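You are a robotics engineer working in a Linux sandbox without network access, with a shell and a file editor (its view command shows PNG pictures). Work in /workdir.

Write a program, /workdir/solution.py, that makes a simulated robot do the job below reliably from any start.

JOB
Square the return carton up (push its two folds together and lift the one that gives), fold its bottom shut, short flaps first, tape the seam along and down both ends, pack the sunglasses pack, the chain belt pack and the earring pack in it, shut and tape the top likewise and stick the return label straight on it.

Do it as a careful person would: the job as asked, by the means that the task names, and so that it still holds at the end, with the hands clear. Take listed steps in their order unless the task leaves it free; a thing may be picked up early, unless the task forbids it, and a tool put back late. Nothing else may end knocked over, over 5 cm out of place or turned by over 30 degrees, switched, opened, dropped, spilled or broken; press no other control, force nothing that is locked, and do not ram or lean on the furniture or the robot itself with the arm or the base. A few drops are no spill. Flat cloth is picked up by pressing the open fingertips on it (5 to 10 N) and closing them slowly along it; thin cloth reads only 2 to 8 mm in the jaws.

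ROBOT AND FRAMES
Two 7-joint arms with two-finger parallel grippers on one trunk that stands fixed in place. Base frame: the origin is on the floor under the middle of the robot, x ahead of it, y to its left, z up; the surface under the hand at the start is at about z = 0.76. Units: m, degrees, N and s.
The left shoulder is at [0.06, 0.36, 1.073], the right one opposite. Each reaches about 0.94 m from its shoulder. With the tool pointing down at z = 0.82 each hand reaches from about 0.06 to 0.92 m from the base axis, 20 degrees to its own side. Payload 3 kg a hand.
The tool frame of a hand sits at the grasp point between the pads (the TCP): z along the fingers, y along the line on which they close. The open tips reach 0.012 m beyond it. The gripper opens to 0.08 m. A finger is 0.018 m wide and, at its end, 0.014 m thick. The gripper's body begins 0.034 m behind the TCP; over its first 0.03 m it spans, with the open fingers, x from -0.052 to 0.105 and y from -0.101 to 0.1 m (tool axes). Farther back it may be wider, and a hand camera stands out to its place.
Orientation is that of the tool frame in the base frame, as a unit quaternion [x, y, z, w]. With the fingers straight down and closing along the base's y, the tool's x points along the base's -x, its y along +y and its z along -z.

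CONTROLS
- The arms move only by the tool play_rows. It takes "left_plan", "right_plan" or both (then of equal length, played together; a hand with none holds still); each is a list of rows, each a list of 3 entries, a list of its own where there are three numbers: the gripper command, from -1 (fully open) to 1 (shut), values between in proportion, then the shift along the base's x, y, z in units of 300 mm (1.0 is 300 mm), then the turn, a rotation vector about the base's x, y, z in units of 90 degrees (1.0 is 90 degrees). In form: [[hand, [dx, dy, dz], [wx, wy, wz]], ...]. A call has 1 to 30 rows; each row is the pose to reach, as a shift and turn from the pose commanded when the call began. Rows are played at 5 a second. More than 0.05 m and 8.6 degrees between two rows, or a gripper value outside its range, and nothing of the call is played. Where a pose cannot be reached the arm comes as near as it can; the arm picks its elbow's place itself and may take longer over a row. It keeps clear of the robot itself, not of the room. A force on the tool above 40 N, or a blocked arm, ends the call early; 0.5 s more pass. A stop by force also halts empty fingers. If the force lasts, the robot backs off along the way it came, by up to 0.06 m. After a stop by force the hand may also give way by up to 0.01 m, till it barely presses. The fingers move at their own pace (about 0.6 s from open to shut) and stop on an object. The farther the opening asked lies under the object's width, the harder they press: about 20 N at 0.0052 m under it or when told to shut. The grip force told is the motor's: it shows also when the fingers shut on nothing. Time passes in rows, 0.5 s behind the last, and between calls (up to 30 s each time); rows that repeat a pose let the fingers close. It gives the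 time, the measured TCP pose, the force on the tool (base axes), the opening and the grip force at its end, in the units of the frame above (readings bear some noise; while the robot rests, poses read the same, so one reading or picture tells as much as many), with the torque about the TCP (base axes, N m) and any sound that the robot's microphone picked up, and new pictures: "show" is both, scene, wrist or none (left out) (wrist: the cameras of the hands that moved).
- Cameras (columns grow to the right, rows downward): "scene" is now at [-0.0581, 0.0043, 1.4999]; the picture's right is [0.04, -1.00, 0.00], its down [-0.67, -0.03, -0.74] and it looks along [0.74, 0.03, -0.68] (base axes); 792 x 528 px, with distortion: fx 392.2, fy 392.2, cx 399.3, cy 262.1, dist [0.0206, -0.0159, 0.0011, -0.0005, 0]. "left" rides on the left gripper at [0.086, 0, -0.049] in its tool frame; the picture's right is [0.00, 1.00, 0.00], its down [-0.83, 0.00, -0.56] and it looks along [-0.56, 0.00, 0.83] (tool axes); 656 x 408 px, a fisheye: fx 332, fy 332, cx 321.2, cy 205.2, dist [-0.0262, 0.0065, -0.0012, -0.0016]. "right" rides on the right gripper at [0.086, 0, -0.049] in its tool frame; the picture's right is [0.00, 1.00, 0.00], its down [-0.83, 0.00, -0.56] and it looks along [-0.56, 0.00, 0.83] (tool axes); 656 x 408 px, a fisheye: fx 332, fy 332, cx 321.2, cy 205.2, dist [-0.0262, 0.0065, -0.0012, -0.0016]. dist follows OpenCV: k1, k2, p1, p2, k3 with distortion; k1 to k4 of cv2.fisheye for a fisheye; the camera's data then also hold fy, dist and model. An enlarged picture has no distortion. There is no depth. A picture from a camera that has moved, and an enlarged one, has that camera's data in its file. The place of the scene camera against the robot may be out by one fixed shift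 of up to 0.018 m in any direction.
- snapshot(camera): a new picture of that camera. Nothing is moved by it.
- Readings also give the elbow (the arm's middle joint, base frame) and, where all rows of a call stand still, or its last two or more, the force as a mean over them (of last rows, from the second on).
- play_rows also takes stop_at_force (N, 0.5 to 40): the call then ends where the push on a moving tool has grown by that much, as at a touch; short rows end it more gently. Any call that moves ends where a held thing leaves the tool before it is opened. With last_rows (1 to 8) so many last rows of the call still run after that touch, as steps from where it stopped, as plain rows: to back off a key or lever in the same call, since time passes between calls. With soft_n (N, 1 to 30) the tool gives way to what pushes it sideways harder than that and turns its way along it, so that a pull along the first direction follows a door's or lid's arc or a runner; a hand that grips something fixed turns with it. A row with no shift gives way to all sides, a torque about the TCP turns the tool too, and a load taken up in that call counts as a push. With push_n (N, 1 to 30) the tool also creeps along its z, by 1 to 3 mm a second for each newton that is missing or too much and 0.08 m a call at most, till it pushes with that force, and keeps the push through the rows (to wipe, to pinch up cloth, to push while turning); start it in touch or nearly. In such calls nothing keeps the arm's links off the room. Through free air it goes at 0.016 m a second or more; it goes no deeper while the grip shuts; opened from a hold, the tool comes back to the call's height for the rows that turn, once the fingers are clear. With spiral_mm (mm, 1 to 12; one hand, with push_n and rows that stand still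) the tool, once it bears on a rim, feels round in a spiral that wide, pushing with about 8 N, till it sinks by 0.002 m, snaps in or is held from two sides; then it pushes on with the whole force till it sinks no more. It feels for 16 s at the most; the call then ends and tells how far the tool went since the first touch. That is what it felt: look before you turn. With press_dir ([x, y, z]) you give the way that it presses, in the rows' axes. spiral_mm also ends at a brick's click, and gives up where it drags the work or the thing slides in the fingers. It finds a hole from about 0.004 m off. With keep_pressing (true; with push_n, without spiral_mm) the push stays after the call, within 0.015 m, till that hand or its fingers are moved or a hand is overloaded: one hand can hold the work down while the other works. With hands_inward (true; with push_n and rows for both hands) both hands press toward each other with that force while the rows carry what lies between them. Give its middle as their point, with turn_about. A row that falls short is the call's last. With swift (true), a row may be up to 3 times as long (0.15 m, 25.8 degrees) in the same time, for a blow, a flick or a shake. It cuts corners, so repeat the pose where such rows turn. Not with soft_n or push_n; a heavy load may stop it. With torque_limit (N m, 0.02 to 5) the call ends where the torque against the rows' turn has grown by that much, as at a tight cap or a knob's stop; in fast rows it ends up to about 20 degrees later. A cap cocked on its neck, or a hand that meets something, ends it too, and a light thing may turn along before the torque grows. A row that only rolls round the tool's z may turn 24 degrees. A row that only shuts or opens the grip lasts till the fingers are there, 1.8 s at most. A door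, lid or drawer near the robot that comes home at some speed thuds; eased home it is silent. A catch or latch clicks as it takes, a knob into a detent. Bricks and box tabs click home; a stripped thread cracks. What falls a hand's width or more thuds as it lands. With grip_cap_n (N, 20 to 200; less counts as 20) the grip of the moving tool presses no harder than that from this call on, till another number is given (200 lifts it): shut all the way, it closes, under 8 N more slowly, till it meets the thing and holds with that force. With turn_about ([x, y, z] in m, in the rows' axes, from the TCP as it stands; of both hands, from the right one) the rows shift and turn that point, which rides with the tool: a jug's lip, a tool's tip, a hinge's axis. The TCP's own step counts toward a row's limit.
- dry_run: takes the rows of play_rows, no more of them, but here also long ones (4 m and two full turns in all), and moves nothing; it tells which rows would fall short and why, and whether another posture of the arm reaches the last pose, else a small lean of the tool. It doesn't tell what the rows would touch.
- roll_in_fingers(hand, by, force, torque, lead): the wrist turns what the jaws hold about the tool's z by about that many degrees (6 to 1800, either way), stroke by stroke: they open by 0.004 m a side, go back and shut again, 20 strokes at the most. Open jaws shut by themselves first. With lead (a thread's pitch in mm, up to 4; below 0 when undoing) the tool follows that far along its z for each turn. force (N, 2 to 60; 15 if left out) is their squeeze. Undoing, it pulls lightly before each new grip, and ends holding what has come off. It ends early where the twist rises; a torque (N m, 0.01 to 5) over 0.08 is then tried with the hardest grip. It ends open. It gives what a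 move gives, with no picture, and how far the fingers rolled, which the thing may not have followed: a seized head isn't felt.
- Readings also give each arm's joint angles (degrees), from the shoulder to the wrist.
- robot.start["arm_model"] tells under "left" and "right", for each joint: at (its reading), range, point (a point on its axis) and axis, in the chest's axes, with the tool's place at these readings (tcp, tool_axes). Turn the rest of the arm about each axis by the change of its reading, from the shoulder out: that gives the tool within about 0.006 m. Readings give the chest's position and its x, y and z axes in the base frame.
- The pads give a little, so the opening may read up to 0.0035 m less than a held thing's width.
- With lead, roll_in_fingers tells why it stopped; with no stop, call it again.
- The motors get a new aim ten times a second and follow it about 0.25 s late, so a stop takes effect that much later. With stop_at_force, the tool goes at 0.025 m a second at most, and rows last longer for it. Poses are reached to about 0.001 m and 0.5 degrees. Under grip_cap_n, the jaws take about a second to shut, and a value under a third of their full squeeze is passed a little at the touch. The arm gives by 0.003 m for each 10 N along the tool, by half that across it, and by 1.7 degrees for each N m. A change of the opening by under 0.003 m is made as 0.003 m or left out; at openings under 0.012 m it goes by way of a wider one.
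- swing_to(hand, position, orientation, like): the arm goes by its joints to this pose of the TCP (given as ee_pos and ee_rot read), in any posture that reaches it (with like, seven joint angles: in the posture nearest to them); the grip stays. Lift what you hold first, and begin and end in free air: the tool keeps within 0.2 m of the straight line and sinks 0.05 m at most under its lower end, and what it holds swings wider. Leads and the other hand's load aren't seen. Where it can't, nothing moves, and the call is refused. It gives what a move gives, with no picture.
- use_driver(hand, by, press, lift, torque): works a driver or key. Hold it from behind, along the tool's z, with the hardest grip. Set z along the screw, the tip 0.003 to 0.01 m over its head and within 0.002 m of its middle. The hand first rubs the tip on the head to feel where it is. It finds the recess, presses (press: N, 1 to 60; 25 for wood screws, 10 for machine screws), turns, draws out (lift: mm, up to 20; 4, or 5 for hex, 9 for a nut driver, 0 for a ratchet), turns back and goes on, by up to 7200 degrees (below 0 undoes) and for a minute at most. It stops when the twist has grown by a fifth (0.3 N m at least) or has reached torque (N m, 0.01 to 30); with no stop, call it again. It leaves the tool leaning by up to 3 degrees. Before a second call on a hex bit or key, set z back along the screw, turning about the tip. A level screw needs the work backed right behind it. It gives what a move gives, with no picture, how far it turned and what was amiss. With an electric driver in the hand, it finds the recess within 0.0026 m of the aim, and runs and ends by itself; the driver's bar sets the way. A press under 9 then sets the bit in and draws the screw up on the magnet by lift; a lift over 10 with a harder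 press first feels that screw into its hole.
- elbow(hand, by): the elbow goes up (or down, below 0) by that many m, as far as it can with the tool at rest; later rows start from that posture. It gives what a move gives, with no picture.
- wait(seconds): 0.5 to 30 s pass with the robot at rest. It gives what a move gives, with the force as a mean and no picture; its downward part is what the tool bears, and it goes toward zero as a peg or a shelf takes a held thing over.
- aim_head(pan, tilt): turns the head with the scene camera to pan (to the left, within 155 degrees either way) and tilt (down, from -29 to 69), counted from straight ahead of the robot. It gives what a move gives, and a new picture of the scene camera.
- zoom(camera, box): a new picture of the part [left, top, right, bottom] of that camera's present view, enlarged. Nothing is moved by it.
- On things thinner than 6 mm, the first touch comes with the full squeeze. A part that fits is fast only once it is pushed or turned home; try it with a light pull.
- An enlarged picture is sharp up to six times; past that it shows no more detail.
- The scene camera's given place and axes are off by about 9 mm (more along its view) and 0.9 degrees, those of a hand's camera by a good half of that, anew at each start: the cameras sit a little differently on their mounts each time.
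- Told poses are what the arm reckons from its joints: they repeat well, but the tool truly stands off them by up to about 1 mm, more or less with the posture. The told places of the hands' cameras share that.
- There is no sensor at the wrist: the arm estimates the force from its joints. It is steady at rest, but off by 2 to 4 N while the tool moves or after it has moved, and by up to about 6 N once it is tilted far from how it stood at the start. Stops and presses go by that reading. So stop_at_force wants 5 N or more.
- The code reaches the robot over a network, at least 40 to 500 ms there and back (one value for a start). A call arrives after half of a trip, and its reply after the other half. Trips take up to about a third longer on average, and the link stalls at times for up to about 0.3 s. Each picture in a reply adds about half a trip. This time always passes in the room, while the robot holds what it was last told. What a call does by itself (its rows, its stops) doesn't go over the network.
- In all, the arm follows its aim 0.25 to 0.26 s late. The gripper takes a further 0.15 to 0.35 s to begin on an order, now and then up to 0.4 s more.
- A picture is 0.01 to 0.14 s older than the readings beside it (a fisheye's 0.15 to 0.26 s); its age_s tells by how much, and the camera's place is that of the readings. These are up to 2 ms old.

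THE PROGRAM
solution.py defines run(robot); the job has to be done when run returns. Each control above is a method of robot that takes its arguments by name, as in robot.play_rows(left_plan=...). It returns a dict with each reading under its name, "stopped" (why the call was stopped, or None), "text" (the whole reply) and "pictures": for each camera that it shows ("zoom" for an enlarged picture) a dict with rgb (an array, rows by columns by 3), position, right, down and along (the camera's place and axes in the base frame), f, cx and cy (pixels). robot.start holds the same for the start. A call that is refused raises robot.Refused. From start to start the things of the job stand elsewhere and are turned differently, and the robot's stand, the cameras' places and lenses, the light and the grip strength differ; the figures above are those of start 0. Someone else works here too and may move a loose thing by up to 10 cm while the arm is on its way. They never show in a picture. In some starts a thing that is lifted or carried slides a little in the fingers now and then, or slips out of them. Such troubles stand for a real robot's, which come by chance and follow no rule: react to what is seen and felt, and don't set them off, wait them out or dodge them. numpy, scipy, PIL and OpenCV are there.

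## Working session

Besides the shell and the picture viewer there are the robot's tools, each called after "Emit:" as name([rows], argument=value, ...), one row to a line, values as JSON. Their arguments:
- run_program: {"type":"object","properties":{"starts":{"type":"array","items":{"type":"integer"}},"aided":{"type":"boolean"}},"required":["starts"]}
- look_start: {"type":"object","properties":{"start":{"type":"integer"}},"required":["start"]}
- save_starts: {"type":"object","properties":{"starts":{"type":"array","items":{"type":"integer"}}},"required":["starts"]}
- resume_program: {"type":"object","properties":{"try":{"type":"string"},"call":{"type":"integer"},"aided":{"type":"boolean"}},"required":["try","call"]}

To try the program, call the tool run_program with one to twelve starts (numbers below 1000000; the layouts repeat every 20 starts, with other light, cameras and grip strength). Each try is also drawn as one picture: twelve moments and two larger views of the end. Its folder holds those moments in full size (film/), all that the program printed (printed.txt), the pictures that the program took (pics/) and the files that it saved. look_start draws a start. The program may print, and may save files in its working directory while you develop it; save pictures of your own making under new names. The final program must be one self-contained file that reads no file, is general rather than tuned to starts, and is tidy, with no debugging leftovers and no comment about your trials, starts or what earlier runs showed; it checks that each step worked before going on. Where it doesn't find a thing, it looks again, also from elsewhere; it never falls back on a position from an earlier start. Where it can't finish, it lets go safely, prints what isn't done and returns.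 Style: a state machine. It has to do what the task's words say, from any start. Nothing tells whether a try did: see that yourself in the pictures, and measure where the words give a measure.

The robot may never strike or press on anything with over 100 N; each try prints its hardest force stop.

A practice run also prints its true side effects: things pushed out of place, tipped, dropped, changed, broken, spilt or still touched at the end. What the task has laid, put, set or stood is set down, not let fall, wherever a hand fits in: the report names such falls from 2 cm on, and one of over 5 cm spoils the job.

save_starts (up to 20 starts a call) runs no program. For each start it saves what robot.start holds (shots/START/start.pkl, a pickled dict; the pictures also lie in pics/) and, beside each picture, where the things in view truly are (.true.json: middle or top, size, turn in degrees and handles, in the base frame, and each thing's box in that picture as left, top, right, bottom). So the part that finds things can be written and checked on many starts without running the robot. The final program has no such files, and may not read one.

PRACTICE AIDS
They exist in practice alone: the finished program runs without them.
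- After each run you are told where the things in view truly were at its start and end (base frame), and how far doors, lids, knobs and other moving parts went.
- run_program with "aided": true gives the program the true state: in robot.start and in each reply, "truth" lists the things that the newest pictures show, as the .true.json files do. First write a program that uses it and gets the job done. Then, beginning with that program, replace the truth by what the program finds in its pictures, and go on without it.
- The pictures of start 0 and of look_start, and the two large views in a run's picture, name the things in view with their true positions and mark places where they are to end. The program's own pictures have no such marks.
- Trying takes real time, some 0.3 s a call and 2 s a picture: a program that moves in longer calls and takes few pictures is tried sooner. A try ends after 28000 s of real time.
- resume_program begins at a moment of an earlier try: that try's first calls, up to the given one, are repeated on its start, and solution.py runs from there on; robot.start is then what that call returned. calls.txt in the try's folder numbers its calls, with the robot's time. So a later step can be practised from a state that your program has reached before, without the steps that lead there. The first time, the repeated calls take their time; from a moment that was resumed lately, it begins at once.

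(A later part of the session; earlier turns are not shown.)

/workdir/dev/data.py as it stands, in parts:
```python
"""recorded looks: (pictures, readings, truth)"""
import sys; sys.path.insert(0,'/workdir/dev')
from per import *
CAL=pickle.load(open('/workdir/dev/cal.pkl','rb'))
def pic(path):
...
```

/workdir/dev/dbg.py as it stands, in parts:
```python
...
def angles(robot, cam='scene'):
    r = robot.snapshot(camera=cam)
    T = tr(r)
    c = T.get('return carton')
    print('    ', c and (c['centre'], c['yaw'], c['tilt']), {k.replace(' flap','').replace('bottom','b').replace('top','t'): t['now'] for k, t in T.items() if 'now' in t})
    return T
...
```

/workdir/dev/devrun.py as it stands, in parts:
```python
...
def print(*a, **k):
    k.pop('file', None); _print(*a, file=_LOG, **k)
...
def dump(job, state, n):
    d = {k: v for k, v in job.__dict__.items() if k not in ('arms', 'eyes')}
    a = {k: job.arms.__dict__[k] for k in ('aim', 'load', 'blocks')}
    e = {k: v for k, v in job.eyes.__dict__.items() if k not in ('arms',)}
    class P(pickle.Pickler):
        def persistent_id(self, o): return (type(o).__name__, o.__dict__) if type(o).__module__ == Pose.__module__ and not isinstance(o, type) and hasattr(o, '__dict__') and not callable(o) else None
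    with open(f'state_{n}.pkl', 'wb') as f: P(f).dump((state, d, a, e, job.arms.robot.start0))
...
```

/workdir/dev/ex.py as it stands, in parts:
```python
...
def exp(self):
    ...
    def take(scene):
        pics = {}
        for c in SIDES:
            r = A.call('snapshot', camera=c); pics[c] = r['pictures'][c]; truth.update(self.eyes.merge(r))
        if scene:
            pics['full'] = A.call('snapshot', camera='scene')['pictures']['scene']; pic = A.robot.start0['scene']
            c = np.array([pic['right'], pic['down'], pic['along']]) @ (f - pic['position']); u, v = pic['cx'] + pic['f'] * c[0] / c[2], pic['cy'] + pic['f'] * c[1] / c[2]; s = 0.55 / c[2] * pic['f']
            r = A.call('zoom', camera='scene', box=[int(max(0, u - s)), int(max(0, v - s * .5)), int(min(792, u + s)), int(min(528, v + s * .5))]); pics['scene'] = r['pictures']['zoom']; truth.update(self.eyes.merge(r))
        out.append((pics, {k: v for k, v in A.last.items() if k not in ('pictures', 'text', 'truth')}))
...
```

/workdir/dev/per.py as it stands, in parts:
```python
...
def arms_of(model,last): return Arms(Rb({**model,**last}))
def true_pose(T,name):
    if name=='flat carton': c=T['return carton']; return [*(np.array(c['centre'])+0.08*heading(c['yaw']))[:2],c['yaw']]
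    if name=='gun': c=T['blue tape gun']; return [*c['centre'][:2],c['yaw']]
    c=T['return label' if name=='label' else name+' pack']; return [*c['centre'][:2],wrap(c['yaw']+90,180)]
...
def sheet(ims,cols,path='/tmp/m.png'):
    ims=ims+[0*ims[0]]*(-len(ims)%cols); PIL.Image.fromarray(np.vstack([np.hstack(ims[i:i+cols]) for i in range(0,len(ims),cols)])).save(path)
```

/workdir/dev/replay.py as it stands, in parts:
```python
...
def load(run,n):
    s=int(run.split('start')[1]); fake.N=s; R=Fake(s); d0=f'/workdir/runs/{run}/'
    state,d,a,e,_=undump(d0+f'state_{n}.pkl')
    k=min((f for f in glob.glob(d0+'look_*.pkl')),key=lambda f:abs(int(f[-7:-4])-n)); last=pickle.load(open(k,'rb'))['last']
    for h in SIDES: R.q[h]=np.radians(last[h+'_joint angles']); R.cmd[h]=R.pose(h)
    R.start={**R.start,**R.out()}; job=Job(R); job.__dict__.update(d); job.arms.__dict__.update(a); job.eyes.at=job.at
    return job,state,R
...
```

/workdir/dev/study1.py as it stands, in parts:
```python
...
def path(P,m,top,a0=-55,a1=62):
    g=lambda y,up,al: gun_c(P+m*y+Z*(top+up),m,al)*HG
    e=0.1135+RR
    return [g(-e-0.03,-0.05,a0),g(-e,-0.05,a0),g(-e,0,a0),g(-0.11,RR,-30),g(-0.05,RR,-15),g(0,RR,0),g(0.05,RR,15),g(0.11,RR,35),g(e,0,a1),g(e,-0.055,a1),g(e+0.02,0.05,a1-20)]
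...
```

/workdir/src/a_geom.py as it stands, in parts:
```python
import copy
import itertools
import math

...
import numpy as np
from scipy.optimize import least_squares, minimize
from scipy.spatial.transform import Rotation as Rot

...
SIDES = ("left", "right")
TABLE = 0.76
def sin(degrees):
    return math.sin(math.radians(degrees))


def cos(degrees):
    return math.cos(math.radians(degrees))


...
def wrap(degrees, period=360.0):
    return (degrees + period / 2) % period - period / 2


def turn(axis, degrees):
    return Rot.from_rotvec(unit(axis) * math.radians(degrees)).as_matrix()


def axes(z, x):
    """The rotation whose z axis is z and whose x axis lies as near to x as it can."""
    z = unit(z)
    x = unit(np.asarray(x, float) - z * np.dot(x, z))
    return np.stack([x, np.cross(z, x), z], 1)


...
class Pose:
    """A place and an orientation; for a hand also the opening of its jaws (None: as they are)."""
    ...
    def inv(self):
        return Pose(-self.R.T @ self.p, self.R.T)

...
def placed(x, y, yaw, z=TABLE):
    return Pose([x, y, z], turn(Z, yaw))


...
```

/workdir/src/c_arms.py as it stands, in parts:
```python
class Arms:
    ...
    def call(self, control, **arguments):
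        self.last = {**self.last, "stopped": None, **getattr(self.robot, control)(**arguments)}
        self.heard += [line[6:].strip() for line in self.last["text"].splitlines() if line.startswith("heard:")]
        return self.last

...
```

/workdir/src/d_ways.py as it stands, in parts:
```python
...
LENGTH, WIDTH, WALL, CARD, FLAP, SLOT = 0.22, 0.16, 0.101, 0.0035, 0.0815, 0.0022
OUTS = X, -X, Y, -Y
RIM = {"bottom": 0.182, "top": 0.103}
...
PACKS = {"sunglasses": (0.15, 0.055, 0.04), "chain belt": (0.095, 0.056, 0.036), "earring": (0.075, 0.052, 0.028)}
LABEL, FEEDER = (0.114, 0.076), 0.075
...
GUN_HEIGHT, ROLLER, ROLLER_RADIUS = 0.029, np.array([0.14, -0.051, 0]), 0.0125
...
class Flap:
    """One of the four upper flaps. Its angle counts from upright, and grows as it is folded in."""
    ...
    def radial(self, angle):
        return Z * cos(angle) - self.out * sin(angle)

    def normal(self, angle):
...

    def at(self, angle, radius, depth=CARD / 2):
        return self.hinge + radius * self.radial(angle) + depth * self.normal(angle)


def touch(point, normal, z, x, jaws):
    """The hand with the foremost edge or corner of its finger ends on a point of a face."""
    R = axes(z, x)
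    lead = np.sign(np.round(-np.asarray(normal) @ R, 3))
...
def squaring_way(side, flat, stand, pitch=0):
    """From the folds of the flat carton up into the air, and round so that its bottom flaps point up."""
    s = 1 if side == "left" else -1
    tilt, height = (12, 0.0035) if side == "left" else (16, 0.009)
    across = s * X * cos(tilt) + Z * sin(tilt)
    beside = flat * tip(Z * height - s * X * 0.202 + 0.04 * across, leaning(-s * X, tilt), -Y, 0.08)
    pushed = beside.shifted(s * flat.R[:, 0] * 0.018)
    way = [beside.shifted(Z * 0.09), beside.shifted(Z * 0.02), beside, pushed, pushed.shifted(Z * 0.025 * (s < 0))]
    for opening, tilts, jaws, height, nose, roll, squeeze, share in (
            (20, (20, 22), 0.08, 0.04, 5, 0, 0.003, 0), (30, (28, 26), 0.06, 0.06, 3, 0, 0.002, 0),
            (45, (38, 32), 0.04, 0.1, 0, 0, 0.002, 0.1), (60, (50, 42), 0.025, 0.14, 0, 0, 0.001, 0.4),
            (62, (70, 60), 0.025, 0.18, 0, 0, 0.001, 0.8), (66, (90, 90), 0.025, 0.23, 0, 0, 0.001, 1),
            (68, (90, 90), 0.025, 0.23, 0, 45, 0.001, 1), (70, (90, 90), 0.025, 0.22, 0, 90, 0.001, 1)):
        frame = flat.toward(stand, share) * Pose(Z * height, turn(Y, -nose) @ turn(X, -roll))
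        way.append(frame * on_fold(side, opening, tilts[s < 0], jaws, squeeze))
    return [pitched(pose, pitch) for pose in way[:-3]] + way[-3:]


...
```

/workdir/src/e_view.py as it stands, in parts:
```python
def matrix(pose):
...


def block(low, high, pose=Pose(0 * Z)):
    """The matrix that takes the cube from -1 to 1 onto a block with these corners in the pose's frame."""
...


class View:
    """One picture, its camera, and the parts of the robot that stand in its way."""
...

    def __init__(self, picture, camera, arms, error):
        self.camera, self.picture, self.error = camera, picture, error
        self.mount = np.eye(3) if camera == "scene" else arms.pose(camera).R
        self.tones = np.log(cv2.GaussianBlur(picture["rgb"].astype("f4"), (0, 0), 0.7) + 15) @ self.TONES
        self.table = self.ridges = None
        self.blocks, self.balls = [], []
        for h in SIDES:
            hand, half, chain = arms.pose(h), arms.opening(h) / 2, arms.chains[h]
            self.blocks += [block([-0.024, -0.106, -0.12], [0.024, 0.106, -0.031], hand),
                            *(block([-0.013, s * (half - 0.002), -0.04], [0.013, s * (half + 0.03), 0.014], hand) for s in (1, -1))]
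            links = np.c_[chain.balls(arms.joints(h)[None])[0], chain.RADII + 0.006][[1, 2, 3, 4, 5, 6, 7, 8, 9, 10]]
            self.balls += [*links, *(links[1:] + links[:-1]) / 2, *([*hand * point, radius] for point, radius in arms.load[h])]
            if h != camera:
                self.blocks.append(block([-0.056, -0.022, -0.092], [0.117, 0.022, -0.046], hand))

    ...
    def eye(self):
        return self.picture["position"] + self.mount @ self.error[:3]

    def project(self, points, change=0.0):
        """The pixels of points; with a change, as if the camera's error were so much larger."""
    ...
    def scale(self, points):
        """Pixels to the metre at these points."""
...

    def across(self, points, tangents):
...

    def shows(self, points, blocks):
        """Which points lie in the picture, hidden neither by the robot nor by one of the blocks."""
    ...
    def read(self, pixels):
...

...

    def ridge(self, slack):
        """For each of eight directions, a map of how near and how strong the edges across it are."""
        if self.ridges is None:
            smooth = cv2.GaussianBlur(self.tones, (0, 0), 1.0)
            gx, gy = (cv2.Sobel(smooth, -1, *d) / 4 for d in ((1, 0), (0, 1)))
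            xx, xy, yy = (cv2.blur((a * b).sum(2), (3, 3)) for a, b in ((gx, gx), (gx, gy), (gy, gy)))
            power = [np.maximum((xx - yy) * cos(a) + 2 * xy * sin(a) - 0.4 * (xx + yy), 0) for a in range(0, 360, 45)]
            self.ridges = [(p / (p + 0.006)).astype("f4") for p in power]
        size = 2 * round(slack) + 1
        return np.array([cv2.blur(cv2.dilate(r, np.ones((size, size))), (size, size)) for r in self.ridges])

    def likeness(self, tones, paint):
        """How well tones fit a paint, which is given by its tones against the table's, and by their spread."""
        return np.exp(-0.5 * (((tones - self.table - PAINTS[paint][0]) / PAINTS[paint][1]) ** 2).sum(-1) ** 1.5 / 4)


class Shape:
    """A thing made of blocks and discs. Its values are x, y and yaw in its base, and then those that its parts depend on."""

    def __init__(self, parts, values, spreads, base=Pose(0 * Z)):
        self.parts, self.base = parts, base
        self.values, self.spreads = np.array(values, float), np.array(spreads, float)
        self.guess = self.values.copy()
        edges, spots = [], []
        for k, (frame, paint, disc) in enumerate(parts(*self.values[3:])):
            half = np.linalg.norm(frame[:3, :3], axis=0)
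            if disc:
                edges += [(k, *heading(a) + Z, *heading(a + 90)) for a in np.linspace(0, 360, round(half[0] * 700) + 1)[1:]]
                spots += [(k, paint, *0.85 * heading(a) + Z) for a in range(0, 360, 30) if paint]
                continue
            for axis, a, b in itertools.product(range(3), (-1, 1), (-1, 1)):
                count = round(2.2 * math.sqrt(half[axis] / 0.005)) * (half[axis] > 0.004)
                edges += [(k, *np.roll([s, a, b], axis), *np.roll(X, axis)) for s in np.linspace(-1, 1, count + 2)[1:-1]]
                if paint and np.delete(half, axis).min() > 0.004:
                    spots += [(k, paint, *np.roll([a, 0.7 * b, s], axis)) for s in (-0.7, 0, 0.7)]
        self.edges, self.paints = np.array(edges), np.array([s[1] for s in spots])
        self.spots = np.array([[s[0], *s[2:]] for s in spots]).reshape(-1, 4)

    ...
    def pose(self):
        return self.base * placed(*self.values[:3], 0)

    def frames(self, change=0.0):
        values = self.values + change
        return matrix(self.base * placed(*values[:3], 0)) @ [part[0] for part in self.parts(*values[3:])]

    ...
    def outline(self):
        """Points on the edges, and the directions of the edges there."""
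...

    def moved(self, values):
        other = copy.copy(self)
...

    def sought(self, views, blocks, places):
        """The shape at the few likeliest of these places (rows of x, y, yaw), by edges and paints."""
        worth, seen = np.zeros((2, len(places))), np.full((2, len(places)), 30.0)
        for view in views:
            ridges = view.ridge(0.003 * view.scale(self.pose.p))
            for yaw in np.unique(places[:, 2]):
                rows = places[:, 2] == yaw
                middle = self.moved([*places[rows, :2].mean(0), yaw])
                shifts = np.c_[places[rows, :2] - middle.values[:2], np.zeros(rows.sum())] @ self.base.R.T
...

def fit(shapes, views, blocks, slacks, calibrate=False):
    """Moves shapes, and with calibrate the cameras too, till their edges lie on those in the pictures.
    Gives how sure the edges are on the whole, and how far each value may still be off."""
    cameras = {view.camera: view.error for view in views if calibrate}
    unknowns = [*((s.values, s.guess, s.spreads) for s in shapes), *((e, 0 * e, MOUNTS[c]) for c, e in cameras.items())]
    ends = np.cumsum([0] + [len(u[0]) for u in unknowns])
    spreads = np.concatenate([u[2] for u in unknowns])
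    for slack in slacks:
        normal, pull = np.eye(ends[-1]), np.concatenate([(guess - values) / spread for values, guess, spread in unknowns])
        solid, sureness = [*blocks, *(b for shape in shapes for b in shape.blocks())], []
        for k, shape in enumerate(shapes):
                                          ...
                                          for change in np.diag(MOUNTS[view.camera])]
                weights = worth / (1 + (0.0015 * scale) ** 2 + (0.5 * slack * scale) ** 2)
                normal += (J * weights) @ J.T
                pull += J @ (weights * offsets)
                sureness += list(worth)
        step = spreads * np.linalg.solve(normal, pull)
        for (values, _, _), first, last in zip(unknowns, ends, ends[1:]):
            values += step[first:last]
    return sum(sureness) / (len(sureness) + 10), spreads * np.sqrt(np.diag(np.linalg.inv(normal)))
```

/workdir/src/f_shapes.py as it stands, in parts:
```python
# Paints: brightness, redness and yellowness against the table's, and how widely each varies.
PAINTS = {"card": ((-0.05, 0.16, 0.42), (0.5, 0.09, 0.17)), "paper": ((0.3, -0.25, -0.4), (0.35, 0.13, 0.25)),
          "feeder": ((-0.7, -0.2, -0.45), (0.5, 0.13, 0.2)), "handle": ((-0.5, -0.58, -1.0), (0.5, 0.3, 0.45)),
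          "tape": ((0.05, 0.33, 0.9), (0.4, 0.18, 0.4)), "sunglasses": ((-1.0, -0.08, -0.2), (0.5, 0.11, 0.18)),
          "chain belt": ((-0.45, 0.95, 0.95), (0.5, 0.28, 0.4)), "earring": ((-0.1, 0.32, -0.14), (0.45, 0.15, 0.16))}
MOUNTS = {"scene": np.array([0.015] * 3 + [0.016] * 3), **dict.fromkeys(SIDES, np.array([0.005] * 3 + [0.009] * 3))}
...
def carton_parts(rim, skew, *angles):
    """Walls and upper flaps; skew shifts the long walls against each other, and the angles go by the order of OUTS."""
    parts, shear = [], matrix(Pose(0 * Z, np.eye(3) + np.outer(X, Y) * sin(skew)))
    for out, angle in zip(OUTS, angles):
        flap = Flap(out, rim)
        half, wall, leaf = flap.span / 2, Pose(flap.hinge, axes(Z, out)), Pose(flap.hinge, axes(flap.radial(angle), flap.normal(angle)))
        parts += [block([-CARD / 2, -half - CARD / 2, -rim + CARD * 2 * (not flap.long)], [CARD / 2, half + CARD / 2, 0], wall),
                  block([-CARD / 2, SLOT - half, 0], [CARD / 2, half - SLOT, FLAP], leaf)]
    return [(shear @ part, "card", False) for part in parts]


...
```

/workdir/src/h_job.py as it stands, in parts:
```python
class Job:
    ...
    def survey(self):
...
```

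View /tmp/m.png

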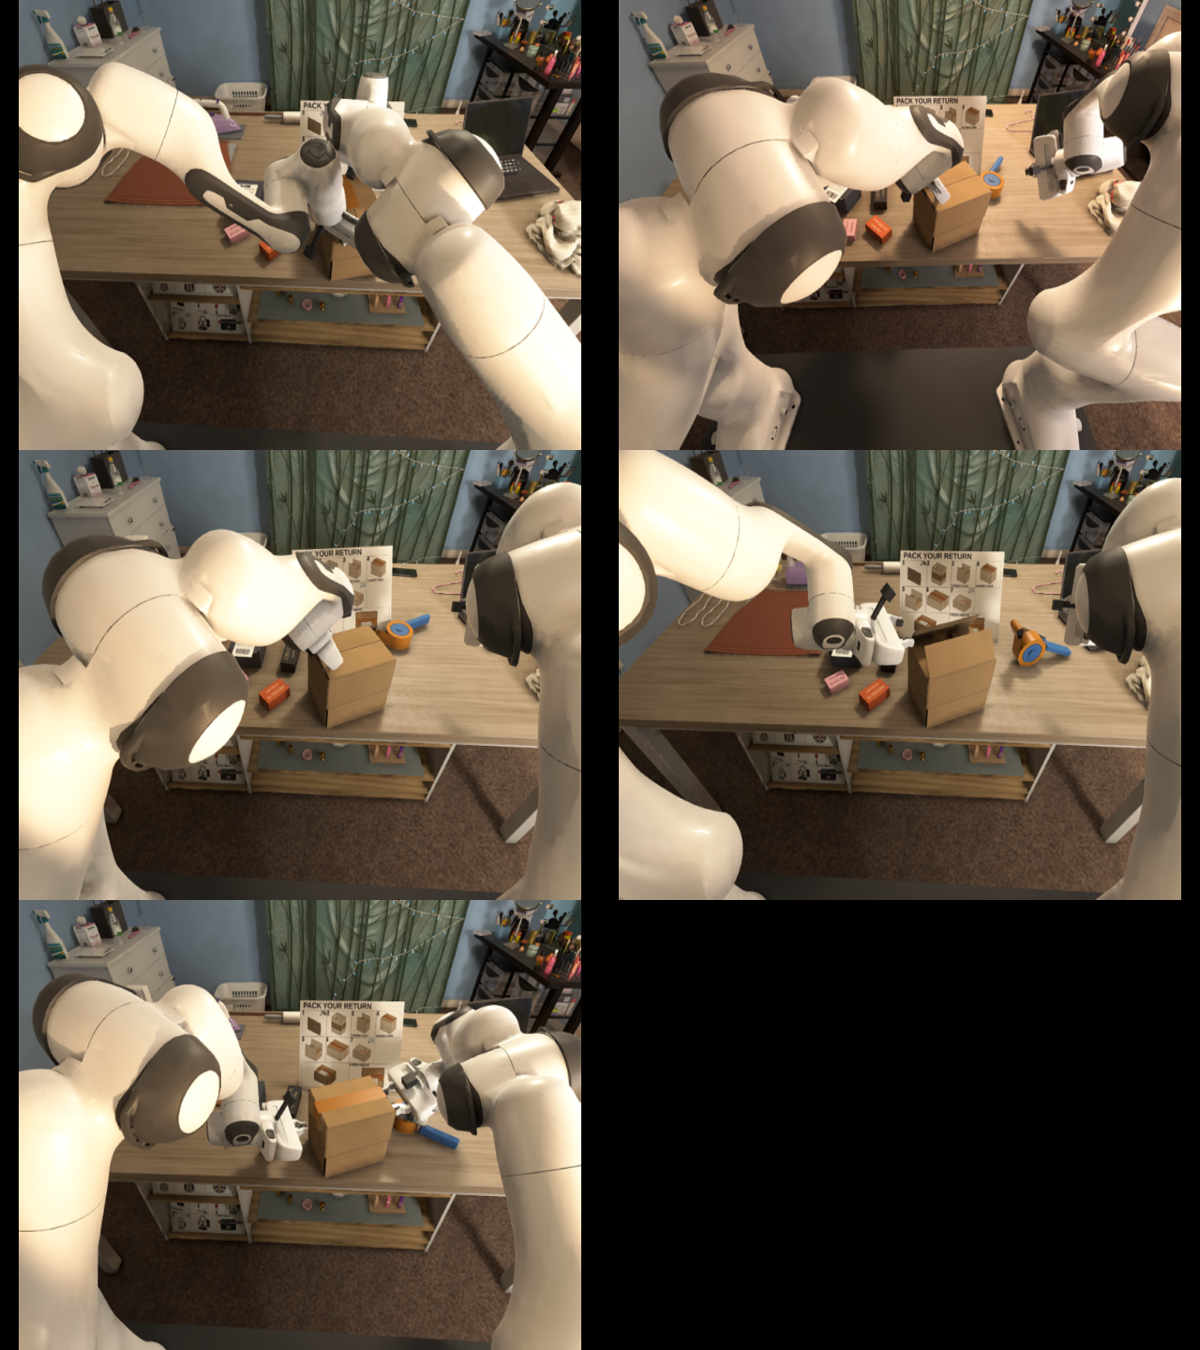

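```bash
cd /workdir && python3 - <<'E'
s=open('src/e_view.py').read()
s=s.replace('''    def __init__(self, picture, camera, arms, error):
        self.camera, self.picture, self.error = camera, picture, error
''','''    def __init__(self, picture, camera, arms, error, table):
        self.camera, self.picture, self.error, self.table = camera, picture, error, table
''')
s=s.replace("        self.table = self.ridges = None\n        self.blocks, self.balls = [], []\n","        self.ridges, self.blocks, self.balls = {}, [], []\n")
a=s.index("    def ridge(self"); b=s.index("    def likeness")
s=s[:a]+'''    def ridge(self, slack):
        """For each of eight directions, a map of how strong the edges across it are within so many pixels."""
        size = 2 * round(slack) + 1
        if not self.ridges:
            smooth = cv2.GaussianBlur(self.tones, (0, 0), 1.0)
            gx, gy = (cv2.Sobel(smooth, -1, *d) / 4 for d in ((1, 0), (0, 1)))
            xx, xy, yy = (cv2.blur((a * b).sum(2), (3, 3)) for a, b in ((gx, gx), (gx, gy), (gy, gy)))
            power = np.maximum([(xx - yy) * cos(a) + 2 * xy * sin(a) - 0.4 * (xx + yy) for a in range(0, 360, 45)], 0)
            self.ridges[1] = (power / (power + 0.006)).astype("f4")
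        if size not in self.ridges:
            self.ridges[size] = np.array([cv2.blur(cv2.dilate(r, np.ones((size, size))), (size, size)) for r in self.ridges[1]])
        return self.ridges[size]

    def edginess(self, points, tangents, pixels, slack):
        """How much the picture shows edges that run like these, at the given pixels."""
        ridges, normals = self.ridge(slack * np.median(self.scale(points))), self.across(points, tangents)
        u, v = np.moveaxis(np.clip(pixels + 0.5, 0, np.array(ridges.shape[:0:-1]) - 1).astype(int), -1, 0)
        return ridges[np.round(np.arctan2(normals[:, 1], normals[:, 0]) * 8 / math.pi).astype(int) % 8, v, u]

'''+s[b:]
a=s.index("    def likeness"); b=s.index("class Shape")
s=s[:a]+'''    def likeness(self, pixels, paints):
        """How well the pixels fit paints."""
        tones, spreads = np.array([PAINTS[paint] for paint in paints]).transpose(1, 0, 2)
        return np.exp(-(((self.read(pixels) - self.table - tones) / spreads) ** 2).sum(-1) ** 1.5 / 8)


'''+s[b:]
s=s.replace('''    def __init__(self, parts, values, spreads, base=Pose(0 * Z)):
        self.parts, self.base = parts, base
''','''    def __init__(self, parts, values, spreads, base, attitude=Pose(0 * Z)):
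        self.parts, self.base, self.attitude = parts, base, attitude
''')
s=s.replace("return self.base * placed(*self.values[:3], 0)\n","return self.base * placed(*self.values[:3], 0) * self.attitude\n")
s=s.replace("matrix(self.base * placed(*values[:3], 0)) @","matrix(self.base * placed(*values[:3], 0) * self.attitude) @")
a=s.index("    def sought"); b=s.index("def fit(")
s=s[:a]+'''    def worth(self, views, blocks, slack, shifts=np.zeros((1, 2))):
        """How well edges and paints fit (each 0 to 1) when the shape is moved by each of the shifts."""
        total, count = np.zeros((2, len(shifts))), np.full((2, 1), 20.0)
        (points, tangents), spots, solid = self.outline(), self.points(self.spots), [*blocks, *self.blocks()]
        shifts = (shifts @ self.base.R.T[:2])[:, None]
        for view in views:
            for kind, marks in enumerate((points, spots)):
                seen = np.flatnonzero(view.shows(marks, solid))
                seen = seen[::1 + len(seen) * len(shifts) // 100000]
                if len(seen):
                    pixels = view.project(marks[seen] + shifts)
                    found = view.likeness(pixels, self.paints[seen]) if kind else view.edginess(points[seen], tangents[seen], pixels, slack)
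                    total[kind] += found.sum(1)
                    count[kind] += len(seen)
        return total / count

    def sought(self, views, blocks, reach, turns, step=0.005):
        """The shape at the few likeliest places within reach, turned by one of the turns."""
        shifts = np.array([s for s in itertools.product(np.arange(-reach, reach + 0.001, step), repeat=2) if math.hypot(*s) < 1.1 * reach])
        places = np.concatenate([self.values[:3] + np.c_[shifts, np.full(len(shifts), a)] for a in turns])
        worth = np.concatenate([self.moved(self.values[:3] + a * Z).worth(views, blocks, 0.7 * step, shifts).sum(0) for a in turns])
        best = []
        for _ in range(3):
            best.append(self.moved(places[worth.argmax()]))
            worth[(np.abs(places - best[-1].values[:3]) < (0.012, 0.012, 12)).all(1)] = -1
        return best


'''+s[b:]
s=s.replace('''    Gives how sure the edges are on the whole, and how far each value may still be off."""''','''    Gives how sure the edges are on the whole."""''')
s=s.replace("return sum(sureness) / (len(sureness) + 10), spreads * np.sqrt(np.diag(np.linalg.inv(normal)))","return sum(sureness) / (len(sureness) + 20)")
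open('src/e_view.py','w').write(s)
s=open('src/f_shapes.py').read()
s=s.replace('"card": ((-0.05, 0.16, 0.42), (0.5, 0.09, 0.17))','"card": ((-0.15, 0.16, 0.37), (0.7, 0.1, 0.18))')
open('src/f_shapes.py','w').write(s)
E
cat > src/g_eyes.py <<'E'


class Eyes:
    """Finds the things by fitting their shapes into the pictures of all three cameras."""

    TABLETOP = np.moveaxis(np.mgrid[0.3:1.0:0.006, -0.85:0.55:0.006, TABLE:1], 0, -1)[:, :, 0]

    def __init__(self, arms):
        self.arms, self.at, self.views = arms, {}, []
        self.errors = {camera: np.zeros(6) for camera in MOUNTS}
        self.tables = {camera: np.zeros(3) for camera in MOUNTS}
        self.rim, self.skew, self.angles = RIM["bottom"], 0.0, np.zeros(4)

    def take(self, middle, half, cameras=tuple(MOUNTS)):
        """New pictures; that of the scene camera is enlarged to so far round the middle."""
        self.views = []
        for camera in cameras:
            if camera == "scene":
                whole = self.arms.robot.start["pictures"]["scene"]
                *sideways, depth = np.array([whole["right"], whole["down"], whole["along"]]) @ (middle - whole["position"])
                corners = (sideways + np.outer([-half, half], [1, 0.75])) * whole["f"] / depth + [whole["cx"], whole["cy"]]
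                box = np.clip(corners, 0, whole["rgb"].shape[1::-1]).astype(int).ravel().tolist()
                picture = self.arms.call("zoom", camera=camera, box=box)["pictures"]["zoom"]
            else:
                picture = self.arms.call("snapshot", camera=camera)["pictures"][camera]
            self.views.append(View(picture, camera, self.arms, self.errors[camera], self.tables[camera]))
        return self.views

    def shape(self, name, pose=None):
        """The shape of a thing as it was last known, or at a pose."""
        pose = pose or self.at[name]
        values, spreads, base = [*pose.p[:2], pose.yaw], [0.01, 0.01, 6], Pose(Z * pose.p[2])
        attitude = Pose(0 * Z, turn(Z, -pose.yaw) @ pose.R)
        if name == "carton":
            covered = self.angles[2:].min() > 20
            return Shape(functools.partial(carton_parts, self.rim), [*values, self.skew, *self.angles],
                         [*spreads, 2, *[0.01 if covered else 5] * 2, 5, 5], base)
        return Shape(PARTS[name], values, spreads, base, attitude)

    def blocks(self, but=None):
        return [block for name in self.at if name != but for block in self.shape(name).blocks()]

    def best(self, candidates, views, blocks):
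        """Fits each candidate; gives the best and how well it fits."""
        def merit(shape):
            edges = fit([shape], views, blocks, (0.005, 0.003, 0.002, 0.0015, 0.001))
            return math.sqrt(edges * shape.worth(views, blocks, 0.001)[1, 0])

        return max(((merit(shape), shape) for shape in candidates), key=lambda found: found[0])

    def patches(self, shape, views, blocks):
        """The middles of the few patches of the table that look most like the paint of the shape."""
        grid = (self.TABLETOP + Z * (shape.points(shape.spots)[:, 2].max() - TABLE)).reshape(-1, 3)
        seen = np.array([view.shows(grid, blocks) for view in views])
        like = np.array([view.likeness(view.project(grid)[:, None], shape.paints[:1])[:, 0] for view in views])
        like = ((seen * like).sum(0) / (seen.sum(0) + 0.3)).reshape(self.TABLETOP.shape[:2])
        size = np.ptp(shape.points(shape.spots)[:, :2], axis=0).prod() ** 0.5
        near, far = (cv2.GaussianBlur(like, (0, 0), share * size / 0.006) for share in (0.35, 1.0))
        peaks = (near - 0.5 * far).ravel() * (cv2.dilate(near - 0.5 * far, np.ones((15, 15))) == near - 0.5 * far).ravel()
        return [grid[k] for k in np.argsort(-peaks)[:3] if peaks[k] >= 0.4 * peaks.max()]

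    def find(self, name, views, pose, turns, reach):
        """Searches the whole table for a thing that lies like the pose, but for one of the turns."""
        shape, blocks = self.shape(name, pose), self.blocks(name)
        candidates = [candidate for patch in self.patches(shape, views, blocks)
                      for candidate in shape.moved(patch[:2]).sought(views, blocks, reach, turns, 0.007)]
        return self.best(candidates, views, blocks)

    def look(self, name, flaps=()):
        """Looks for a thing at and round its last place, and for these flaps of the carton at any angle. True if it is seen."""
        shape, blocks = self.shape(name), self.blocks(name)
        views = self.take(self.at[name].p + Z * self.rim / 2 * (name == "carton"), 0.26 if "carton" in name else 0.2)
        merit, shape = self.best([shape, *shape.sought(views, blocks, 0.11, (-8, 0, 8))], views, blocks)
        for k in flaps:
            rest = [*blocks, *np.delete(shape.blocks(), 2 * k + 1, 0)]
            leaf = Shape(lambda angle: [(Flap(OUTS[k], self.rim).leaf(angle), "card", False)], [0] * 4, [1] * 4, shape.pose)
            shape.values[4 + k] = shape.guess[4 + k] = max(range(-75, 91, 3), key=lambda angle: leaf.moved(
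                [0, 0, 0, angle]).worth(views, rest, 0.002)[0, 0] + 0.05 * (abs(angle - self.angles[k]) < 12))
        if flaps:
            merit, shape = self.best([shape], views, blocks)
        self.merit = merit
        if merit > SURE:
            self.at[name] = shape.pose
            if name == "carton":
                self.skew, self.angles = shape.values[3], shape.values[4:]
        return merit > SURE

    def gauge(self, views):
        """Notes the tones of the table for each camera."""
        grid = self.TABLETOP[20:80:3, 50:190:3].reshape(-1, 3)
        for camera, table in self.tables.items():
            table[:] = np.median(np.concatenate([view.read(view.project(grid[view.shows(grid, [])]))
                                                 for view in views if view.camera == camera]), 0)

    def calibrate(self, views):
        """Fits the errors of the cameras' mounts together with the places of all things."""
        shapes = {name: self.shape(name) for name in self.at}
        things, hands = list(shapes.values()), [view for view in views if view.camera != "scene"]
        scene = next(view for view in views if view.camera == "scene")
        fit(things, hands, [], (0.006, 0.004, 0.003, 0.002, 0.002), True)
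        points, tangents = map(np.concatenate, zip(*(thing.outline() for thing in things)))
        seen = scene.shows(points, self.blocks())
        changes = [np.r_[a * scene.picture["right"] + b * scene.picture["down"], 0, 0, 0]
                   for a, b in itertools.product(np.arange(-0.072, 0.073, 0.004), repeat=2)]
        pixels = np.array([scene.project(points[seen], change) for change in changes])
        scene.error += changes[scene.edginess(points[seen], tangents[seen], pixels, 0.003).sum(1).argmax()]
        fit(things, views, [], (0.006, 0.004, 0.003, 0.002, 0.0015, 0.001, 0.001, 0.001), True)
        self.at.update({name: shape.pose for name, shape in shapes.items()})
E
python3 - <<'E'
s=open('/workdir/src/f_shapes.py').read()
s=s.replace('''        half, wall, leaf = flap.span / 2, Pose(flap.hinge, axes(Z, out)), Pose(flap.hinge, axes(flap.radial(angle), flap.normal(angle)))
''','''        half, wall = flap.span / 2, Pose(flap.hinge, axes(Z, out))
''').replace('''wall),
                  block([-CARD / 2, SLOT - half, 0], [CARD / 2, half - SLOT, FLAP], leaf)]''','''wall),
                  flap.leaf(angle)]''')
s+='''

PARTS = {"flat carton": flat_parts, "gun": gun_parts, "label": label_parts,
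         **{name: functools.partial(pack_parts, name, size) for name, size in PACKS.items()}}
SURE = 0.35
'''
open('/workdir/src/f_shapes.py','w').write(s)
s=open('/workdir/src/d_ways.py').read()
s=s.replace('''        return self.hinge + radius * self.radial(angle) + depth * self.normal(angle)
''','''        return self.hinge + radius * self.radial(angle) + depth * self.normal(angle)

    def leaf(self, angle):
        corner = np.array([CARD / 2, self.span / 2 - SLOT, 0])
        return block(-corner, corner + Z * FLAP, Pose(self.hinge, axes(self.radial(angle), self.normal(angle))))
''')
open('/workdir/src/d_ways.py','w').write(s)
s=open('/workdir/src/a_geom.py').read()
s=s.replace("import copy\n","import copy\nimport functools\n").replace("from scipy.optimize import least_squares, minimize\n","")
open('/workdir/src/a_geom.py','w').write(s)
E
cat > /tmp/t3.py <<'E'
import sys; sys.path.insert(0,'/workdir/dev')
from per import *
cal={}
for n in map(int,sys.argv[1:]):
    out,T,model=pickle.load(open(f'/workdir/runs/056_start{n}/survey.pkl','rb')); views=[]; E=Eyes(None); t=time.time()
    for pics,last in out:
        A=arms_of(model,last); views+=[View(pics[c],c,A,E.errors[c],E.tables[c]) for c in MOUNTS if c in pics]
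    E.gauge(views[:3]); hands=[v for v in views if v.camera!='scene']
    m,s=E.find('flat carton',hands[:2],placed(0,0,-90),range(-42,43,6),0.05); E.at['flat carton']=s.pose; o=[f'flat {m:.2f} {time.time()-t:.1f}s']
    for name,z,turns,reach in (('label',FEEDER,range(-60,61,10),.04),('gun',GUN_HEIGHT,range(-60,61,8),.12),*((p,0,range(-90,90,12),.03) for p in PACKS)):
        t=time.time(); m,s=E.find(name,hands,placed(0,0,0,TABLE+z),turns,reach); E.at[name]=s.pose; o.append(f'{name[:4]} {m:.2f} {time.time()-t:.1f}s')
    E.calibrate(views); print(n,*o)
    print('   ',*(f'{k[:4]} {((np.r_[p.p[:2],wrap(p.yaw-true_pose(T,k)[2],180 if k in PACKS else 360)]-[*true_pose(T,k)[:2],0])*[1000,1000,1]).round(1)}' for k,p in E.at.items()))
    cal[n]=(E.errors,E.tables,{k:(p.p,p.R) for k,p in E.at.items()})
if len(cal)>=6: pickle.dump(cal,open('/workdir/dev/cal.pkl','wb'))
E
export OMP_NUM_THREADS=1; python3 /tmp/t3.py 13 9 17 0 3 4
```

```text
13 flat 0.51 1.0s labe 0.28 1.9s gun 0.20 2.1s sung 0.43 1.2s chai 0.44 1.1s earr 0.42 1.3s
    flat [ 0.7 -0.7  0.1] labe [ 161.4 -266.1  -11.6] gun [ 379.8 -328.3  -77.8] sung [ 0.8 -0.1  0. ] chai [-0.   0.2 -0.5] earr [0.5 0.1 0.3]
9 flat 0.50 0.9s labe 0.25 1.9s gun 0.47 2.8s sung 0.47 1.2s chai 0.46 1.0s earr 0.45 1.1s
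    flat [-0.  -1.3  0. ] labe [ 145.3 -374.3   -4.9] gun [ 1.3  0.  -0.1] sung [-0.8 -1.1  0.4] chai [-1.1 -1.6  0.4] earr [-1.9 -1.3 -0.6]
17 flat 0.54 0.8s labe 0.47 1.9s gun 0.19 2.7s sung 0.45 1.3s chai 0.48 1.0s earr 0.47 0.8s
    flat [-0.8  0.5 -0.3] labe [-0.2  0.7 -0.4] gun [-391.5  895.5  -19.4] sung [-0.6  1.3  0.1] chai [-0.9  1.2 -0.3] earr [-0.4  0.9 -0.3]
0 flat 0.41 0.9s labe 0.25 1.8s gun 0.21 2.2s sung 0.27 1.0s chai 0.36 1.0s earr 0.34 0.8s
    flat [-0.2 -1.  -0.3] labe [ 190.2 -359.5   55.3] gun [109.3 805.3  16.8] sung [ 105.9 -872.2  -70.3] chai [-0.5 -0.6 -0.3] earr [ 2.2 15.7 89.9]
3 flat 0.47 1.0s labe 0.45 1.8s gun 0.33 2.3s sung 0.43 1.2s chai 0.40 1.1s earr 0.37 0.8s
    flat [ 0.1 -1.  -0.3] labe [ 1.1 -0.9  0.1] gun [ 1.3 -0.3  0.2] sung [-0.4  0.2  0. ] chai [-0.4 -0.6 -0.1] earr [ 0.5 -1.1 -0.4]
4 flat 0.54 0.9s labe 0.59 1.8s gun 0.43 3.0s sung 0.32 1.2s chai 0.44 1.0s earr 0.46 1.0s
    flat [-1.3 -0.7 -0. ] labe [-0.5 -0.7 -0.3] gun [-1.4  0.4 -0.2] sung [-325.6 -308.2   88.6] chai [-1.1 -0.2 -0.3] earr [-0.4 -0.3 -0. ]
```

```bash
cd /workdir && cat > /tmp/t4.py <<'E'
import sys; sys.path.insert(0,'/workdir/dev')
from per import *
ims=[]
for n in (13,0):
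    out,T,model=pickle.load(open(f'/workdir/runs/056_start{n}/survey.pkl','rb'))
    for c in SIDES: ims+=[cv2.resize(p[c]['rgb'],(492,306)) for p,_ in out]
sheet(ims,3)
E
python3 /tmp/t4.py
```

```text
(no output)
```

View /tmp/m.png

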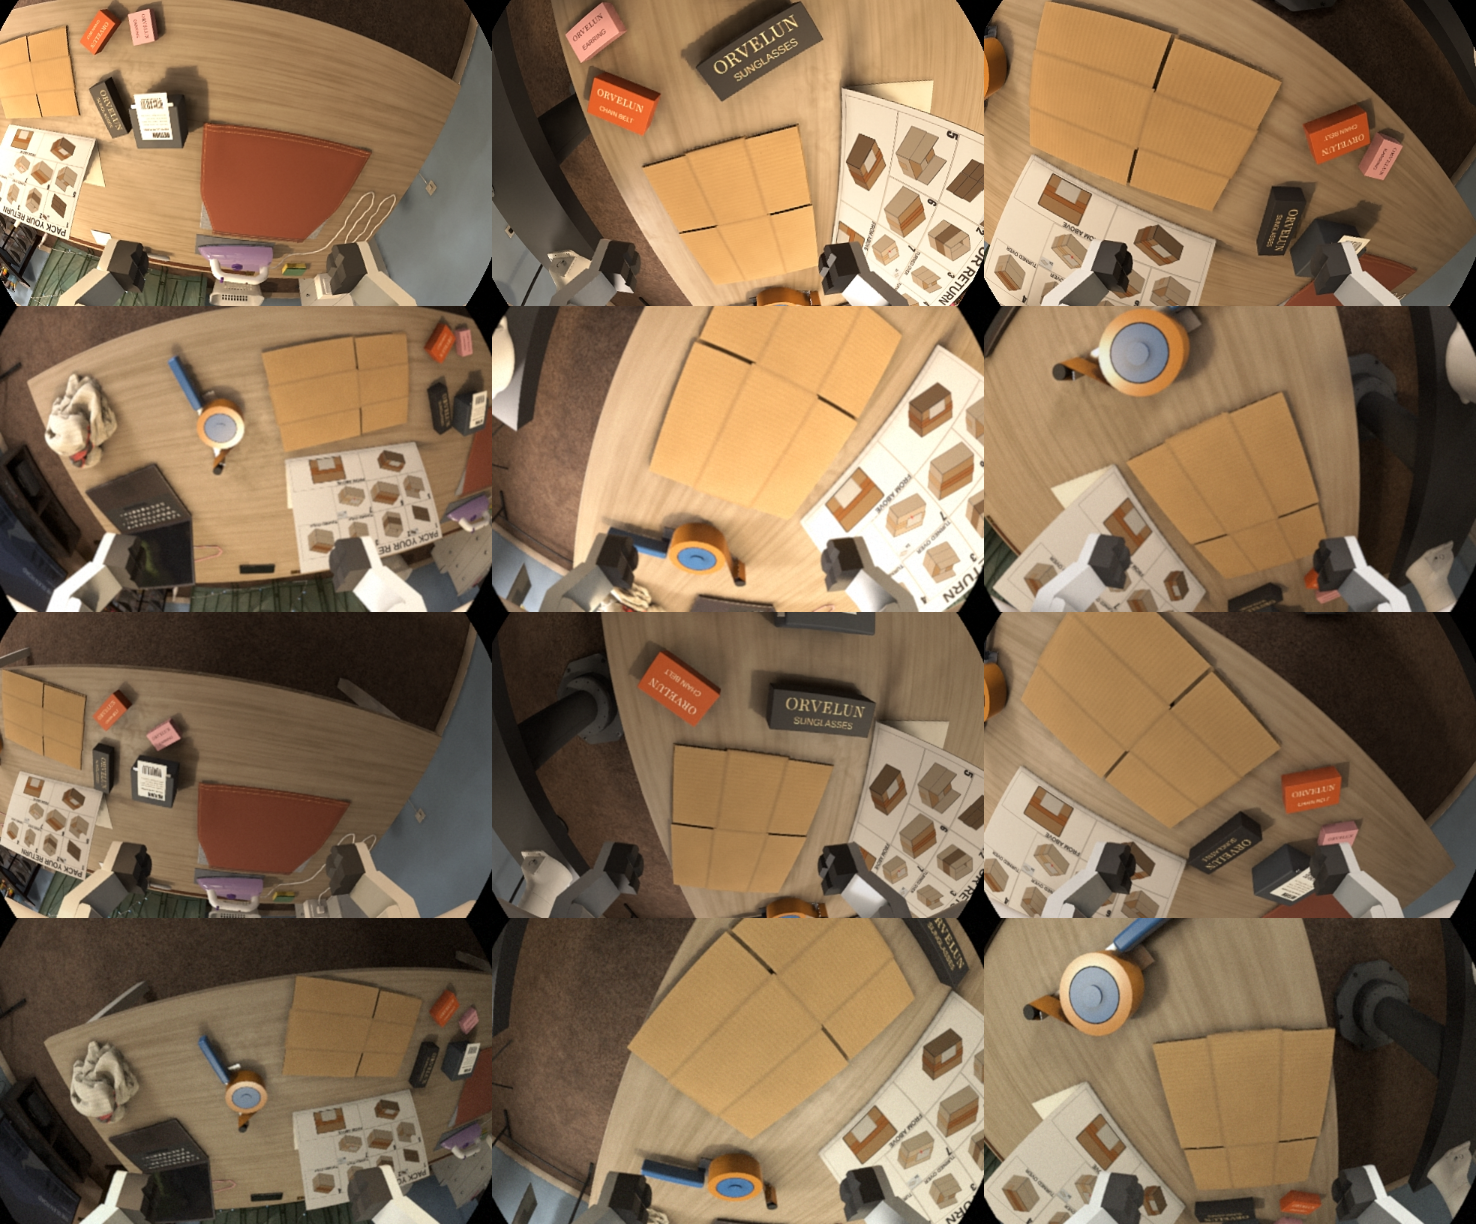

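```bash
cd /workdir && python3 - <<'E'
s=open('src/e_view.py').read()
a=s.index("    def sought"); b=s.index("def fit(")
s=s[:a]+'''    def sought(self, views, blocks, middles, turns, step):
        """The shape at its few likeliest places in the squares round the middles, turned by one of the turns."""
        shifts = np.array(list(itertools.product(np.arange(-TILE / 2, TILE / 2, step), repeat=2)))
        trials = [self.moved([*middle, self.values[2] + a]) for middle in middles for a in turns]
        places = np.concatenate([trial.values[:3] + shifts @ np.eye(2, 3) for trial in trials])
        worth = np.concatenate([trial.worth(views, blocks, 0.7 * step, shifts).prod(0) for trial in trials])
        best = []
        for _ in range(3 + len(middles) // 3):
            best.append(self.moved(places[worth.argmax()]))
            worth[(np.abs(places - best[-1].values[:3]) < (0.012, 0.012, 14)).all(1)] = -1
        return best


'''+s[b:]
s=s.replace("seen = seen[::1 + len(seen) * len(shifts) // 100000]","seen = seen[::1 + len(seen) * len(shifts) // 60000]")
s=s.replace("def __init__(self, picture, camera, arms, error, table):\n        self.camera, self.picture, self.error, self.table = camera, picture, error, table","def __init__(self, picture, camera, arms, error):\n        self.camera, self.picture, self.error, self.table = camera, picture, error, None")
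open('src/e_view.py','w').write(s)
s=open('src/f_shapes.py').read()
s=s.replace("SURE = 0.35","SURE, TILE = 0.35, 0.23")
open('src/f_shapes.py','w').write(s)
s=open('src/g_eyes.py').read()
s=s.replace('''    TABLETOP = np.moveaxis(np.mgrid[0.3:1.0:0.006, -0.85:0.55:0.006, TABLE:1], 0, -1)[:, :, 0]
''','''    TABLETOP = np.array(list(itertools.product(np.linspace(0.45, 0.8, 20), np.linspace(-0.65, 0.4, 55), [TABLE])))
    TILES = np.array(list(itertools.product(0.42 + TILE * np.arange(3), -0.68 + TILE * np.arange(6))))
''')
s=s.replace("        self.tables = {camera: np.zeros(3) for camera in MOUNTS}\n","        self.tables = {}\n")
s=s.replace('''            self.views.append(View(picture, camera, self.arms, self.errors[camera], self.tables[camera]))
        return self.views
''','''            self.views.append(self.view(picture, camera))
        return self.views

    def view(self, picture, camera):
        view = View(picture, camera, self.arms, self.errors[camera])
        bare = self.TABLETOP[view.shows(self.TABLETOP, self.blocks())]
        if len(bare) > 120 or camera not in self.tables:
            self.tables[camera] = np.median(view.read(view.project(bare)), 0)
        view.table = self.tables[camera]
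        return view
''')
a=s.index("    def patches"); b=s.index("    def look")
s=s[:a]+'''    def find(self, name, views, pose, turns):
        """Searches the whole table for a thing that lies like the pose, but for one of the turns."""
        blocks = self.blocks(name)
        return self.best(self.shape(name, pose).sought(views, blocks, self.TILES, turns, 0.008), views, blocks)

'''+s[b:]
s=s.replace("shape.sought(views, blocks, 0.11, (-8, 0, 8))","shape.sought(views, blocks, [shape.values[:2]], (-8, 0, 8), 0.005)")
a=s.index("    def gauge"); b=s.index("    def calibrate")
s=s[:a]+s[b:]
open('src/g_eyes.py','w').write(s)
E
cat > /tmp/t3.py <<'E'
import sys; sys.path.insert(0,'/workdir/dev')
from per import *
def one(n):
    out,T,model=pickle.load(open(f'/workdir/runs/056_start{n}/survey.pkl','rb')); views=[]; E=Eyes(None); t=time.time(); o=[]
    def find(name,vs,pose,turns):
        t=time.time(); bl=E.blocks(name); C=E.shape(name,pose).sought(vs,bl,E.TILES,turns,0.008); R=[E.best([c],vs,bl) for c in C]; tp=true_pose(T,name)
        good=lambda s:np.linalg.norm(s.values[:2]-tp[:2])<.012 and abs(wrap(s.values[2]-tp[2],180))<6
        m,s=max(R,key=lambda r:r[0]); E.at[name]=s.pose
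        o.append(f"{name[:4]} {max([r[0] for r in R if good(r[1])],default=0):.2f}/{max([r[0] for r in R if not good(r[1])],default=0):.2f} #{([good(r[1]) for r in R]+[True]).index(True)} {time.time()-t:.0f}s |")
    for k,(pics,last) in enumerate(out):
        E.arms=arms_of(model,last); views+=[E.view(pics[c],c) for c in MOUNTS if c in pics]
        if k==0: find('flat carton',views[1:],placed(0,0,-90),range(-42,43,7))
    hands=[v for v in views if v.camera!='scene']
    s=E.shape('flat carton'); fit([s],hands,[],(.008,.006,.004,.003,.002,.002),True); E.at['flat carton']=s.pose
    for name,z,turns in (('label',FEEDER,range(-60,61,12)),('gun',GUN_HEIGHT,range(-40,61,8)),*((p,0,range(-90,90,12)) for p in PACKS)): find(name,hands,placed(0,0,0,TABLE+z),turns)
    E.calibrate(views); print(n,*o,'\n   ',*(f'{k[:4]} {((np.r_[p.p[:2],wrap(p.yaw-true_pose(T,k)[2],180 if k in PACKS else 360)]-[*true_pose(T,k)[:2],0])*[1000,1000,1]).round(1)}' for k,p in E.at.items()))
    return n,(E.errors,E.tables,{k:(p.p,p.R) for k,p in E.at.items()})
import multiprocessing as mp
cal=dict(mp.Pool(2).map(one,list(map(int,sys.argv[1:]))))
if len(cal)>=6: pickle.dump(cal,open('/workdir/dev/cal.pkl','wb'))
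E
export OMP_NUM_THREADS=1; python3 /tmp/t3.py 13 9 17 0 3 4
```

```text
(no output)
```

```bash
cd /workdir && sed -i "s/for k,p in E.at.items()))$/for k,p in E.at.items()),flush=True)/" /tmp/t3.py; export OMP_NUM_THREADS=1; time python3 /tmp/t3.py 13 9 17 0 3 4
```

```text
13 flat 0.52/0.31 #0 6s | labe 0.57/0.38 #0 8s | gun 0.58/0.42 #0 9s | sung 0.54/0.37 #0 7s | chai 0.65/0.41 #0 8s | earr 0.62/0.40 #0 7s | 
    flat [ 0.7 -0.6  0.1] labe [ 1.9 -0.7 -0. ] gun [-2.3  0.3  0.2] sung [ 0.6 -0.1  0.1] chai [-0.1  0.2 -0.5] earr [0.5 0.  0.3]
9 flat 0.51/0.33 #0 6s | labe 0.60/0.37 #0 7s | gun 0.60/0.44 #0 10s | sung 0.55/0.37 #0 8s | chai 0.59/0.39 #0 7s | earr 0.57/0.39 #1 7s | 
    flat [-0.  -1.4  0. ] labe [-1.5 -1.3 -0.4] gun [ 1.3 -0.  -0.1] sung [-0.9 -1.1  0.4] chai [-1.2 -1.5  0.4] earr [-1.9 -1.3 -0.6]
17 flat 0.54/0.46 #0 6s | labe 0.62/0.46 #0 7s | gun 0.61/0.41 #0 8s | sung 0.58/0.42 #0 8s | chai 0.60/0.39 #0 8s | earr 0.62/0.41 #0 7s | 
    flat [-0.7  0.6 -0.3] labe [-0.3  0.8 -0.4] gun [0.6 1.3 0.5] sung [-0.6  1.5  0.2] chai [-0.9  1.  -0.2] earr [-0.5  0.9 -0.2]
0 flat 0.43/0.38 #0 6s | labe 0.61/0.45 #0 7s | gun 0.59/0.40 #0 9s | sung 0.61/0.42 #0 8s | chai 0.65/0.39 #0 8s | earr 0.58/0.41 #0 8s | 
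    flat [ 0.1 -0.9 -0.3] labe [ 1.1 -0.3 -0.1] gun [ 0.5 -0.6 -0.6] sung [ 0.8 -0.1 -0.2] chai [-0.5 -0.9 -0.1] earr [-0.1 -1.  -0.1]
3 flat 0.39/0.47 #5 7s | labe 0.56/0.38 #0 7s | gun 0.65/0.42 #0 9s | sung 0.59/0.43 #0 7s | chai 0.61/0.38 #0 6s | earr 0.53/0.38 #0 7s | 
    flat [ 0.1 -1.  -0.3] labe [ 1.1 -0.9  0.1] gun [ 1.2 -0.2  0.2] sung [-0.4  0.2  0. ] chai [-0.4 -0.6 -0.1] earr [ 0.5 -1.1 -0.3]
4 flat 0.54/0.42 #0 6s | labe 0.59/0.41 #0 7s | gun 0.58/0.42 #0 9s | sung 0.61/0.44 #0 7s | chai 0.64/0.39 #0 7s | earr 0.60/0.40 #0 7s | 
    flat [-1.3 -0.5 -0. ] labe [-0.2 -0.6 -0.3] gun [-1.6  0.5 -0.2] sung [-0.4  0.1 -0.1] chai [-1.  -0.2 -0.3] earr [-0.3 -0.3 -0.1]
real	2m20.329s
user	4m32.272s
sys	0m1.611s
```

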